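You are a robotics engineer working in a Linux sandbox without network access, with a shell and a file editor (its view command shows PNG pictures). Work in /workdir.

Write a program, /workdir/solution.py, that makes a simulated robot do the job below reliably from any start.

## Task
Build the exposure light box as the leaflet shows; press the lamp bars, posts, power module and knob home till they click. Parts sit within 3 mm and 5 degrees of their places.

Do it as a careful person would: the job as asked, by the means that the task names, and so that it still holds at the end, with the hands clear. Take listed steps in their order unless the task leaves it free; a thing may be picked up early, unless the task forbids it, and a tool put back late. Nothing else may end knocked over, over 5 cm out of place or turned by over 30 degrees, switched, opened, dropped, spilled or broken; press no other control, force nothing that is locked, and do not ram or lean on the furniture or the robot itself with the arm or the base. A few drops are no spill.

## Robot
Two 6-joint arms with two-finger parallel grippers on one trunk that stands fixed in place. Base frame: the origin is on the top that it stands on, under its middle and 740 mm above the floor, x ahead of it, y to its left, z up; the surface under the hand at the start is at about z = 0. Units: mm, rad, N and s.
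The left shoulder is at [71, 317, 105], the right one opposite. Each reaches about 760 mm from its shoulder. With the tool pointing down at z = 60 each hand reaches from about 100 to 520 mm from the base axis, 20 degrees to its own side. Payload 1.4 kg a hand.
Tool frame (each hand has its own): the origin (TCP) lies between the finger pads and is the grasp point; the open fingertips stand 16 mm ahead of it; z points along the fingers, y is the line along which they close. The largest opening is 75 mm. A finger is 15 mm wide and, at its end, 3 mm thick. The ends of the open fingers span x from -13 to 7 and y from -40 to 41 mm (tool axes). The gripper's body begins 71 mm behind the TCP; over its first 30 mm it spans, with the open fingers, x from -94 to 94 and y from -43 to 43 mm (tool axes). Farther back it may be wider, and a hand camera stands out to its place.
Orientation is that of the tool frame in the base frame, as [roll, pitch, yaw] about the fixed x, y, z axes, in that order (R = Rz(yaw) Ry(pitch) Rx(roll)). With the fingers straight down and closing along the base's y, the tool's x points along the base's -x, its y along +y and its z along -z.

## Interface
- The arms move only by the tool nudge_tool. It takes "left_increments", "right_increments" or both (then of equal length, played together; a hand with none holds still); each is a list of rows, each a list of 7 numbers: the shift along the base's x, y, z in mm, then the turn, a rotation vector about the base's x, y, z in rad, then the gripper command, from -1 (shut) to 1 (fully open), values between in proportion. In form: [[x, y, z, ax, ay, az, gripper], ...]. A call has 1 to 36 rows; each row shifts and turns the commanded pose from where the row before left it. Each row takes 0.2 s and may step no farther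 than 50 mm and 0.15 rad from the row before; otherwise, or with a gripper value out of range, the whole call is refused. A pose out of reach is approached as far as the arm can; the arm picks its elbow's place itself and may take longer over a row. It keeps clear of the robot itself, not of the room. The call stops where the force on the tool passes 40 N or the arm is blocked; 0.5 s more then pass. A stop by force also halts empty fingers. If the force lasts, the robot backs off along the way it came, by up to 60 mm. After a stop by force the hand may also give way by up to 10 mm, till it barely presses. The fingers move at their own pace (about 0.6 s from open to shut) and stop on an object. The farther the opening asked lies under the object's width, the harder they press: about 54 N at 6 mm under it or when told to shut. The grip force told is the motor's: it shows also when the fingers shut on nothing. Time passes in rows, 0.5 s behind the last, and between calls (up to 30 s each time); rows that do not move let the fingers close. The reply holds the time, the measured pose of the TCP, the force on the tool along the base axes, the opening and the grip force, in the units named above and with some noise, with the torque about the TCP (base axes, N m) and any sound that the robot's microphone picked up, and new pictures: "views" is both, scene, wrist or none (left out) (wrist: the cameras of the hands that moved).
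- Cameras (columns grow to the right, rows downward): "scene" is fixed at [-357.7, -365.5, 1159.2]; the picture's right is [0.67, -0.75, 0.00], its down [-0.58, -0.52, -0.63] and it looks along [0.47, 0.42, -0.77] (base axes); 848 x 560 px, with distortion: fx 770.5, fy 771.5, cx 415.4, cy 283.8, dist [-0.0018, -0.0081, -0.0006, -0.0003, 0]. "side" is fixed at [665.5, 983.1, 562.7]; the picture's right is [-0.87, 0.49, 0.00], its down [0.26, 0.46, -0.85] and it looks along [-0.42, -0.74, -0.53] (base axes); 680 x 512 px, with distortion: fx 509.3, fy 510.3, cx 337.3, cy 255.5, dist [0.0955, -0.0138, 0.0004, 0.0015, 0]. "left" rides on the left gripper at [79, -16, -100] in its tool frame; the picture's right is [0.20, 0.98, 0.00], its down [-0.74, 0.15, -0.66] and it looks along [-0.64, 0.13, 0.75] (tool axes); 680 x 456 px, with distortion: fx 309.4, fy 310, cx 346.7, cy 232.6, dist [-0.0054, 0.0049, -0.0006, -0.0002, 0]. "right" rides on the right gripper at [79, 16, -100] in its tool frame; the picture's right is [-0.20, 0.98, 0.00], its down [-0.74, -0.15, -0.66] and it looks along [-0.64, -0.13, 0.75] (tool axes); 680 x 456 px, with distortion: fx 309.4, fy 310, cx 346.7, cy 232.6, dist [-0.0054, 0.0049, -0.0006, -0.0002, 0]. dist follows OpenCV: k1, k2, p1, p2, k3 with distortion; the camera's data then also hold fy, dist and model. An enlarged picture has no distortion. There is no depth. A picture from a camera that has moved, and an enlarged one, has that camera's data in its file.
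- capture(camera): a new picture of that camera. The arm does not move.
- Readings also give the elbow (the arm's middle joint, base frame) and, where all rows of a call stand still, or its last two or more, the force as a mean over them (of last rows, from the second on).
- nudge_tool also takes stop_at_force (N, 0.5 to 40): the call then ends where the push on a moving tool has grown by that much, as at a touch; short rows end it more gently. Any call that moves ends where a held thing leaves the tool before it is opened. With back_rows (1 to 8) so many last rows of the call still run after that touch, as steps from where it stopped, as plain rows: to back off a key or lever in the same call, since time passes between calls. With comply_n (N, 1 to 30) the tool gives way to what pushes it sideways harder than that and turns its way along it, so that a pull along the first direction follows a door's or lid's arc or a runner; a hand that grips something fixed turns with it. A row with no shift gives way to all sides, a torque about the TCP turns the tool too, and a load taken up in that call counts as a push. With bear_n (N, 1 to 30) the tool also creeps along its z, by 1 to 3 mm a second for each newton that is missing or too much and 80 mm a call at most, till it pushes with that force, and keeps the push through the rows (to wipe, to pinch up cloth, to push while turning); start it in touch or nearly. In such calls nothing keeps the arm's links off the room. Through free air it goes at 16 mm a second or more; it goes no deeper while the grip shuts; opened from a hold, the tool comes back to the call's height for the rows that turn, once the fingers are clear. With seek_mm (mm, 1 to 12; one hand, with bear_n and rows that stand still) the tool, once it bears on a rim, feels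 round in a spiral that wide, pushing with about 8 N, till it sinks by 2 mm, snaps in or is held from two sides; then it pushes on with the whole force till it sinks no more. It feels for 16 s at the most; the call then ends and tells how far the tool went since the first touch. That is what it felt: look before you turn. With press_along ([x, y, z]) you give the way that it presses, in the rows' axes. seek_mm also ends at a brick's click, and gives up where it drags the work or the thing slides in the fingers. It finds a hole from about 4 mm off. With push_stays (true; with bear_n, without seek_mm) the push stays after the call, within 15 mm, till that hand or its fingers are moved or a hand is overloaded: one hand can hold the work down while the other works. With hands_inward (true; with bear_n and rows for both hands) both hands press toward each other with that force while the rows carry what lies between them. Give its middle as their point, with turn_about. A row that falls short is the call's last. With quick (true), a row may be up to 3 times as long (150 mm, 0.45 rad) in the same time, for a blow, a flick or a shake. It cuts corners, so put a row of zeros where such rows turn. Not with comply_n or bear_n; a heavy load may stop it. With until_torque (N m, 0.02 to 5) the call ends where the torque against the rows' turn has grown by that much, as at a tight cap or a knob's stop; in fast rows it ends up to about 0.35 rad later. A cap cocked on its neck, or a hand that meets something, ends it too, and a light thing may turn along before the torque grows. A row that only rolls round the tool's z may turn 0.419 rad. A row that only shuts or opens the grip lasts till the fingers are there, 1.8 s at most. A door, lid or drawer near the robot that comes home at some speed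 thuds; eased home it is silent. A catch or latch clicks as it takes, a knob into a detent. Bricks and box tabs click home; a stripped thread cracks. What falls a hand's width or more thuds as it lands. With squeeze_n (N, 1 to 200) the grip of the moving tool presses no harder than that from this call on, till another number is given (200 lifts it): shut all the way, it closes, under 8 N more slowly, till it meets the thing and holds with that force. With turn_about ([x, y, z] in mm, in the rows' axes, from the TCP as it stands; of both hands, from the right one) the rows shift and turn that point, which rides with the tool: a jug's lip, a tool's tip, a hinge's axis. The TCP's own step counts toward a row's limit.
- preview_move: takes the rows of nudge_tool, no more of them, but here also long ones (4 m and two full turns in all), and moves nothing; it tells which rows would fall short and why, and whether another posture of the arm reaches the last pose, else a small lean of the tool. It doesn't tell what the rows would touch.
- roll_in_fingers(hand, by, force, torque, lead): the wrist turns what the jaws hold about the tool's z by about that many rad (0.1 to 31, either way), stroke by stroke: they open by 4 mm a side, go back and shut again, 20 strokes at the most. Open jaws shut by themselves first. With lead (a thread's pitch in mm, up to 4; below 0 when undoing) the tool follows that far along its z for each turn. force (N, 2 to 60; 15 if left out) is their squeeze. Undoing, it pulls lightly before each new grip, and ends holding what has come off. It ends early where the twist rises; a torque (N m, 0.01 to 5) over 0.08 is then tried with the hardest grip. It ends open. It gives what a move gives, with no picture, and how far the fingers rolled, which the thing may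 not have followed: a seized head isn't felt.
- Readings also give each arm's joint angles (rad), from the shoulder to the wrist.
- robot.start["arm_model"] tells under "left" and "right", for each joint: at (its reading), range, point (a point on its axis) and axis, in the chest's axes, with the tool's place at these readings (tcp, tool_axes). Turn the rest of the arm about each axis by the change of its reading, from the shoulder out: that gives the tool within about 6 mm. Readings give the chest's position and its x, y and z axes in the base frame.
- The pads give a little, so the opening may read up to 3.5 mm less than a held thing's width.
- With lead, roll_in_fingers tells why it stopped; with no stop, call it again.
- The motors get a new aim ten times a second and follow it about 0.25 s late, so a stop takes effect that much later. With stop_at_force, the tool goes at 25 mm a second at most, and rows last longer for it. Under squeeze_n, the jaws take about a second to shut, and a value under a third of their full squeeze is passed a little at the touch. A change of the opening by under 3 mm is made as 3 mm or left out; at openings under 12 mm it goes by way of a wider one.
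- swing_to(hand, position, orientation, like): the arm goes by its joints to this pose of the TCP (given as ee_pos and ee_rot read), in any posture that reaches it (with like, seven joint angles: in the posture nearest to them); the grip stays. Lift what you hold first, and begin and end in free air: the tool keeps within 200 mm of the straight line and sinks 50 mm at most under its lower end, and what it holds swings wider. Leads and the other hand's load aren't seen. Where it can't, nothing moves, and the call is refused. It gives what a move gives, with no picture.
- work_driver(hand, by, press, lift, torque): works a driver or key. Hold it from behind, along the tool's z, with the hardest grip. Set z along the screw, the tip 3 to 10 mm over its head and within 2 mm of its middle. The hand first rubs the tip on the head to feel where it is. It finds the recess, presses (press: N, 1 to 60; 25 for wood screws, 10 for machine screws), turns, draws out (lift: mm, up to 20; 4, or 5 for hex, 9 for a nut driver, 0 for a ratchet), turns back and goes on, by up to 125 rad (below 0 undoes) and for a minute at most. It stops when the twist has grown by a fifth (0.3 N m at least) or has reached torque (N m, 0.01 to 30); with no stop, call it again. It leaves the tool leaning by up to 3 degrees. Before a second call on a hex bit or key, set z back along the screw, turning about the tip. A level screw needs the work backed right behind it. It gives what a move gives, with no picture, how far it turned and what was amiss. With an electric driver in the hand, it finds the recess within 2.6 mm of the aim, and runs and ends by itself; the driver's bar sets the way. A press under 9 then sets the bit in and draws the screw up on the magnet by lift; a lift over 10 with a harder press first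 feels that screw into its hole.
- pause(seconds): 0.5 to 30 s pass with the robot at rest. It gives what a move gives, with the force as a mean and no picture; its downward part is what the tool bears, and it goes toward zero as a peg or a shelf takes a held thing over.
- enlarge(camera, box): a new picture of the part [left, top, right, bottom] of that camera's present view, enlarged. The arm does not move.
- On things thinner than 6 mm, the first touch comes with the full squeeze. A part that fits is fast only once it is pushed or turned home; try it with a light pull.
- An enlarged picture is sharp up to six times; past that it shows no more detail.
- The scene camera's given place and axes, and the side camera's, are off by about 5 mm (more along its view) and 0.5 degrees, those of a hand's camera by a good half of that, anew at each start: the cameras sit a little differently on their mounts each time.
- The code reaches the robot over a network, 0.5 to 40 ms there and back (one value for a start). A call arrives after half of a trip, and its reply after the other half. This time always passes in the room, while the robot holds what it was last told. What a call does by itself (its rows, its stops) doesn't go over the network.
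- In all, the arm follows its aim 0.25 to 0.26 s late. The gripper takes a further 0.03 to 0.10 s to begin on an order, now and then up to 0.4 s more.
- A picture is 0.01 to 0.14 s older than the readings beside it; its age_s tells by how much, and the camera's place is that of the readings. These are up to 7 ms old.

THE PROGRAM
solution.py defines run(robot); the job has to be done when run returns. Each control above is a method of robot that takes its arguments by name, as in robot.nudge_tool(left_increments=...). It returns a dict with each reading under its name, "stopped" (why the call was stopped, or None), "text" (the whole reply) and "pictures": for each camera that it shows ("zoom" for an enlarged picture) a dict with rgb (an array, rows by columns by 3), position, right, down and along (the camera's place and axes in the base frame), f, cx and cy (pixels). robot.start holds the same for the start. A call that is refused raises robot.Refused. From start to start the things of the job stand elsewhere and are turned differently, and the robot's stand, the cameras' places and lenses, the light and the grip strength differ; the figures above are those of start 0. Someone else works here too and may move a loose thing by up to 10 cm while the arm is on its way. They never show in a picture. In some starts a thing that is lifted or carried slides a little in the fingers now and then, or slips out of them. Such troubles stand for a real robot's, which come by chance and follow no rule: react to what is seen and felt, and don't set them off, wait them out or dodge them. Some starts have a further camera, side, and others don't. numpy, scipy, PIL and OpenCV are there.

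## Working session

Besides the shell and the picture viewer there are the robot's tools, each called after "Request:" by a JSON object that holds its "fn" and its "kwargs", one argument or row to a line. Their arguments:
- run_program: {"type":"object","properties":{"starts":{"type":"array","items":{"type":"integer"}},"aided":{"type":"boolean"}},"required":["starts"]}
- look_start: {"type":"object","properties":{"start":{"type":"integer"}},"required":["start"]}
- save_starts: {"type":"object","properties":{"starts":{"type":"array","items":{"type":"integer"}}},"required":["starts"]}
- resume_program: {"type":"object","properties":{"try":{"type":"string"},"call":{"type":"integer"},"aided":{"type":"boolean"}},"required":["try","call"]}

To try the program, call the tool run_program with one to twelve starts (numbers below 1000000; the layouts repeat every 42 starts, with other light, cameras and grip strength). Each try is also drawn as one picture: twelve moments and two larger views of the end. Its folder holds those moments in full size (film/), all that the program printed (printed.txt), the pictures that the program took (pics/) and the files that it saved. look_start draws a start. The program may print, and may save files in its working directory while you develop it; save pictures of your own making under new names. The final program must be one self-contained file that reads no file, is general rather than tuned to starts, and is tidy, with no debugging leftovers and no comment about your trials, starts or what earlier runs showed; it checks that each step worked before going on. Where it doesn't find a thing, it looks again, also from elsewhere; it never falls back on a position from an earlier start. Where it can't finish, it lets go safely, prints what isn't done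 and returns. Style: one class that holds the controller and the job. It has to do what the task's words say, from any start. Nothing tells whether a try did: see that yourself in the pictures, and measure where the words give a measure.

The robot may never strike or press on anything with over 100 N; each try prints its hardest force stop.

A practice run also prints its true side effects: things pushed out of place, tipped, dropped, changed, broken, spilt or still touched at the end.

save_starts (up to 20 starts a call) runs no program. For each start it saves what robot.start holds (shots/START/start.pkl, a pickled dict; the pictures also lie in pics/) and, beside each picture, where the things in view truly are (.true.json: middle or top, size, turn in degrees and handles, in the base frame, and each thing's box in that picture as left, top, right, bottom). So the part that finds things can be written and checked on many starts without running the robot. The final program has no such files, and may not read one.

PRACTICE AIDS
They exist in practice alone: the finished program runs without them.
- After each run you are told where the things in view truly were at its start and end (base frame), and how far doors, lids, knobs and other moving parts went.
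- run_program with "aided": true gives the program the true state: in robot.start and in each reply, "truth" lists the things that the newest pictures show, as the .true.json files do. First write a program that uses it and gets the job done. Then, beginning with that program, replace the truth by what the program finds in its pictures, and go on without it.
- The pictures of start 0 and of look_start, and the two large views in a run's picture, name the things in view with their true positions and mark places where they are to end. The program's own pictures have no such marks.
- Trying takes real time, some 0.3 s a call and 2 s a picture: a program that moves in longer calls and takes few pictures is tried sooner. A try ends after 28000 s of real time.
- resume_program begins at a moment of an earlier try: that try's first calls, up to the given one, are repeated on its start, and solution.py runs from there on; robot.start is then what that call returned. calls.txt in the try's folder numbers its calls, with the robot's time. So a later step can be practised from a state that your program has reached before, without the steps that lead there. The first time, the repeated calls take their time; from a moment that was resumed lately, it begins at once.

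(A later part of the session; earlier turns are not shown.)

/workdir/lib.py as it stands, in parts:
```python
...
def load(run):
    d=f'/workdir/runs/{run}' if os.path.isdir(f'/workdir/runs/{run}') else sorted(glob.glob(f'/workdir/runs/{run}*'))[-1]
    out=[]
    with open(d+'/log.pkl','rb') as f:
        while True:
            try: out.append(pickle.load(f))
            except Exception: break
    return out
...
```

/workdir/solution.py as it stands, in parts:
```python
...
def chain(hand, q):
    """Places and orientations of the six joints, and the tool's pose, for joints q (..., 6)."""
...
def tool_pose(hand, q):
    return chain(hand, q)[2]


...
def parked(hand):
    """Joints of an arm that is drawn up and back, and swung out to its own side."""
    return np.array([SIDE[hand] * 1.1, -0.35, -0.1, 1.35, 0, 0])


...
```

```bash
cd /workdir && sed -n 150,216p solution.py; sed -n 1335,1356p solution.py; ls runs/054_start272/pics | head -8; cat runs/054_start272/pics/*scene.json | head -c 700; ls runs/054_start272/film runs/054_start275/film | tr '\n' ' '
```

```text
    fore, rise = np.linalg.norm(FORE), np.arctan2(FORE[2], FORE[0])
    c = (r * r + z * z - UPPER ** 2 - fore ** 2) / (2 * UPPER * fore)
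    bend = np.arccos(np.clip(c, -1, 1))
    q2 = np.arctan2(r, z) - np.arctan2(fore * np.sin(bend), UPPER + fore * np.cos(bend))
    q3 = bend + rise - np.pi / 2
    q = np.stack([q1, q2, q3, pitch - q2 - q3, q5, q6], -1) - offsets
    room = np.minimum(q - JOINT_LOW, JOINT_HIGH - q).min(-1)
    return q, np.minimum(room, 2 * (0.995 - c))


def wrist_radius(q):
    """How far the wrist stands ahead of the first joint's axis, near which the arm can't be steered."""
    wrist = chain('left', q)[0][..., 4, :] - ARM_FOOT['left']
    return wrist[..., 0] * np.cos(q[..., 0]) + wrist[..., 1] * np.sin(q[..., 0])


def joint_axes(turns):
    return np.stack([turns[..., j, :, k] for j, k in enumerate(JOINT_AXIS)], -2)


def jacobian(q):
    """The tool's shift (m) and turn per radian of each joint, in the robot's axes."""
    places, turns, T = chain('left', q)
    axes = joint_axes(turns)
    return np.concatenate([np.cross(axes, T[..., None, :3, 3] - places) / 1000, axes], -1).swapaxes(-1, -2)


def press_lead(q):
    """How far each joint's command must lead it for the fingertips to push down with one newton."""
    places, turns, T = chain('left', q)
    levers = (T[..., :3, :] @ np.r_[PAD, 1])[..., None, :] - places
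    return (np.cross(levers / 1000, -EZ) * joint_axes(turns)).sum(-1) / STIFFNESS


def own_weight(q):
    """The torque (N m) that the arm's weight puts on each joint."""
    places, turns, T = chain('left', q)
    middles = (places + np.concatenate([places[..., 1:, :], T[..., None, :3, 3]], -2)) / 2
    beyond = np.triu(np.ones((6, 6))) * LINK_WEIGHT
    levers = beyond @ middles - beyond.sum(1)[:, None] * places
    return (np.cross(levers / 1000, -EZ) * joint_axes(turns)).sum(-1)


def made_up(error):
    """How far the joints' offsets draw the tool back at home. The robot's readings make up for that."""
    return (tool_pose('left', HOME) - tool_pose('left', HOME + error[:6]))[0, 3]


def true_joints(q, error):
    """Where joints that read q truly stand, given their offsets and their sag per N m."""
    J = jacobian(q)
    ahead = np.linalg.solve(J @ J.swapaxes(-1, -2) + np.eye(6) * 0.02 ** 2, J)[..., 0, :] / 1000
    q = q + error[:6] + made_up(error) * ahead
    return q + error[6:12] * own_weight(q)


def read_joints(q, error):
    read = q - error[:6]
    for _ in range(16):
        read = read + 0.55 * (q - true_joints(read, error))
    return read


def parked(hand):
    """Joints of an arm that is drawn up and back, and swung out to its own side."""
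    return np.array([SIDE[hand] * 1.1, -0.35, -0.1, 1.35, 0, 0])

            if (check(q[2::5]) > need[2::5]).all() and (check(q) > need).all():
                return corners
        raise RuntimeError(f'no clear way for the {arm.name} arm')

    def travel(self, arm, goal, rest=1):
        """Takes the arm to the given joints round all things, after moving the other arm off if need be."""
        for last in (False, True):
            try:
                return self.follow(arm, paced(arm.name, self.route(arm, goal), 44 if arm.part is None else 34), rest)
            except RuntimeError as trouble:
                if last or not any(word in str(trouble) for word in ('no clear way', 'would meet')):
                    raise
                self.park(self.other(arm))

    def post(self, arm, q):
        """Takes a hand's camera to a vantage, or as far toward it as it can go."""
        try:
            self.travel(arm, q, rest=2)
        except RuntimeError as trouble:
            print(f'Looking from elsewhere: {trouble}')
            self.send(arm, [arm.aim] * 2)

000_left.json
000_left.png
000_right.json
000_right.png
000_scene.json
000_scene.png
000_side.json
000_side.png
{"position": [-585.7, 1205.2, 1247.5], "right": [-0.7724, -0.6352, 0.0], "down": [-0.3968, 0.4825, -0.7809], "along": [0.496, -0.6031, -0.6247], "f": 770.5, "cx": 415.4, "cy": 283.8, "fy": 771.5, "dist": [-0.0018, -0.0081, -0.0006, -0.0003, 0], "model": "radial", "age_s": 0.04}{"position": [-585.7, 1205.2, 1247.5], "right": [-0.7724, -0.6352, 0.0], "down": [-0.3968, 0.4825, -0.7809], "along": [0.496, -0.6031, -0.6247], "f": 770.5, "cx": 415.4, "cy": 283.8, "fy": 771.5, "dist": [-0.0018, -0.0081, -0.0006, -0.0003, 0], "model": "radial", "age_s": 0.032}runs/054_start272/film: 00_0s.png 01_37s.png 02_76s.png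 03_137s.png 04_221s.png 05_307s.png 06_424s.png 07_580s.png 08_754s.png 09_937s.png 10_1096s.png 11_1254s.png  runs/054_start275/film: 00_0s.png 01_38s.png 02_97s.png 03_140s.png 04_220s.png 05_344s.png 06_495s.png 07_763s.png 08_893s.png 09_1042s.png 10_1285s.png 11_1468s.png 
```

```bash
cd /workdir && python3 - <<'EOF'
import solution as S, numpy as np, json
from PIL import Image, ImageDraw
for h in ('left','right'): print(h, S.tool_pose(h,S.parked(h))[:3,3].round())
W=Image.new('RGB',(1920,800))
for i,(r,s) in enumerate([('054',272),('054',273),('054',275),('053',250),('053',251),('054',274)]):
    im=Image.open(f'runs/{r}_start{s}/film.png').convert('RGB').crop((0,600,640,1000)); d=ImageDraw.Draw(im); d.text((25,5),str(s),fill='red')
    c=json.load(open(f'runs/{r}_start{s}/pics/000_scene.json')); k=400/560
    for h in ('left','right'):
        pl,_,T=S.chain(h,S.parked(h)); P=np.vstack([pl,T[:3,3]])-c['position']
        z=P@c['along']; uv=np.c_[17+k*(c['cx']+c['f']*(P@c['right'])/z),k*(c['cy']+c['f']*(P@c['down'])/z)]
        d.line([tuple(p) for p in uv],fill='cyan',width=3)
    W.paste(im,((i%3)*640,(i//3)*400))
W.save('m2.png')
EOF
```

```text
left [168. 513. 298.]
right [ 168. -513.  298.]
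```

View /workdir/m2.png

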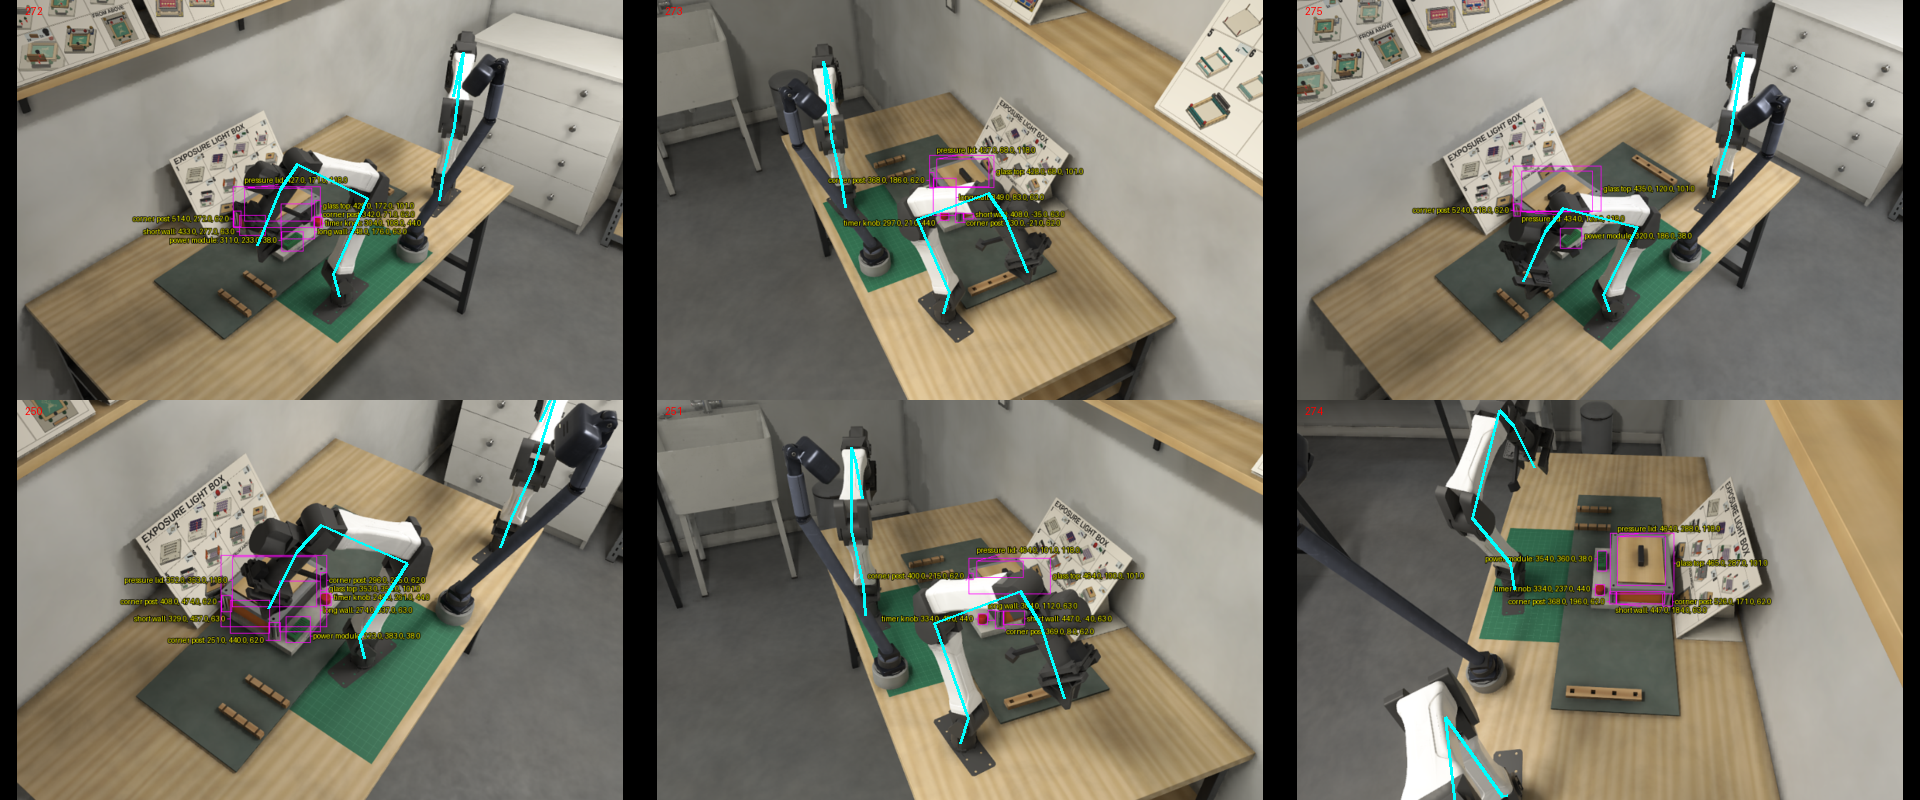

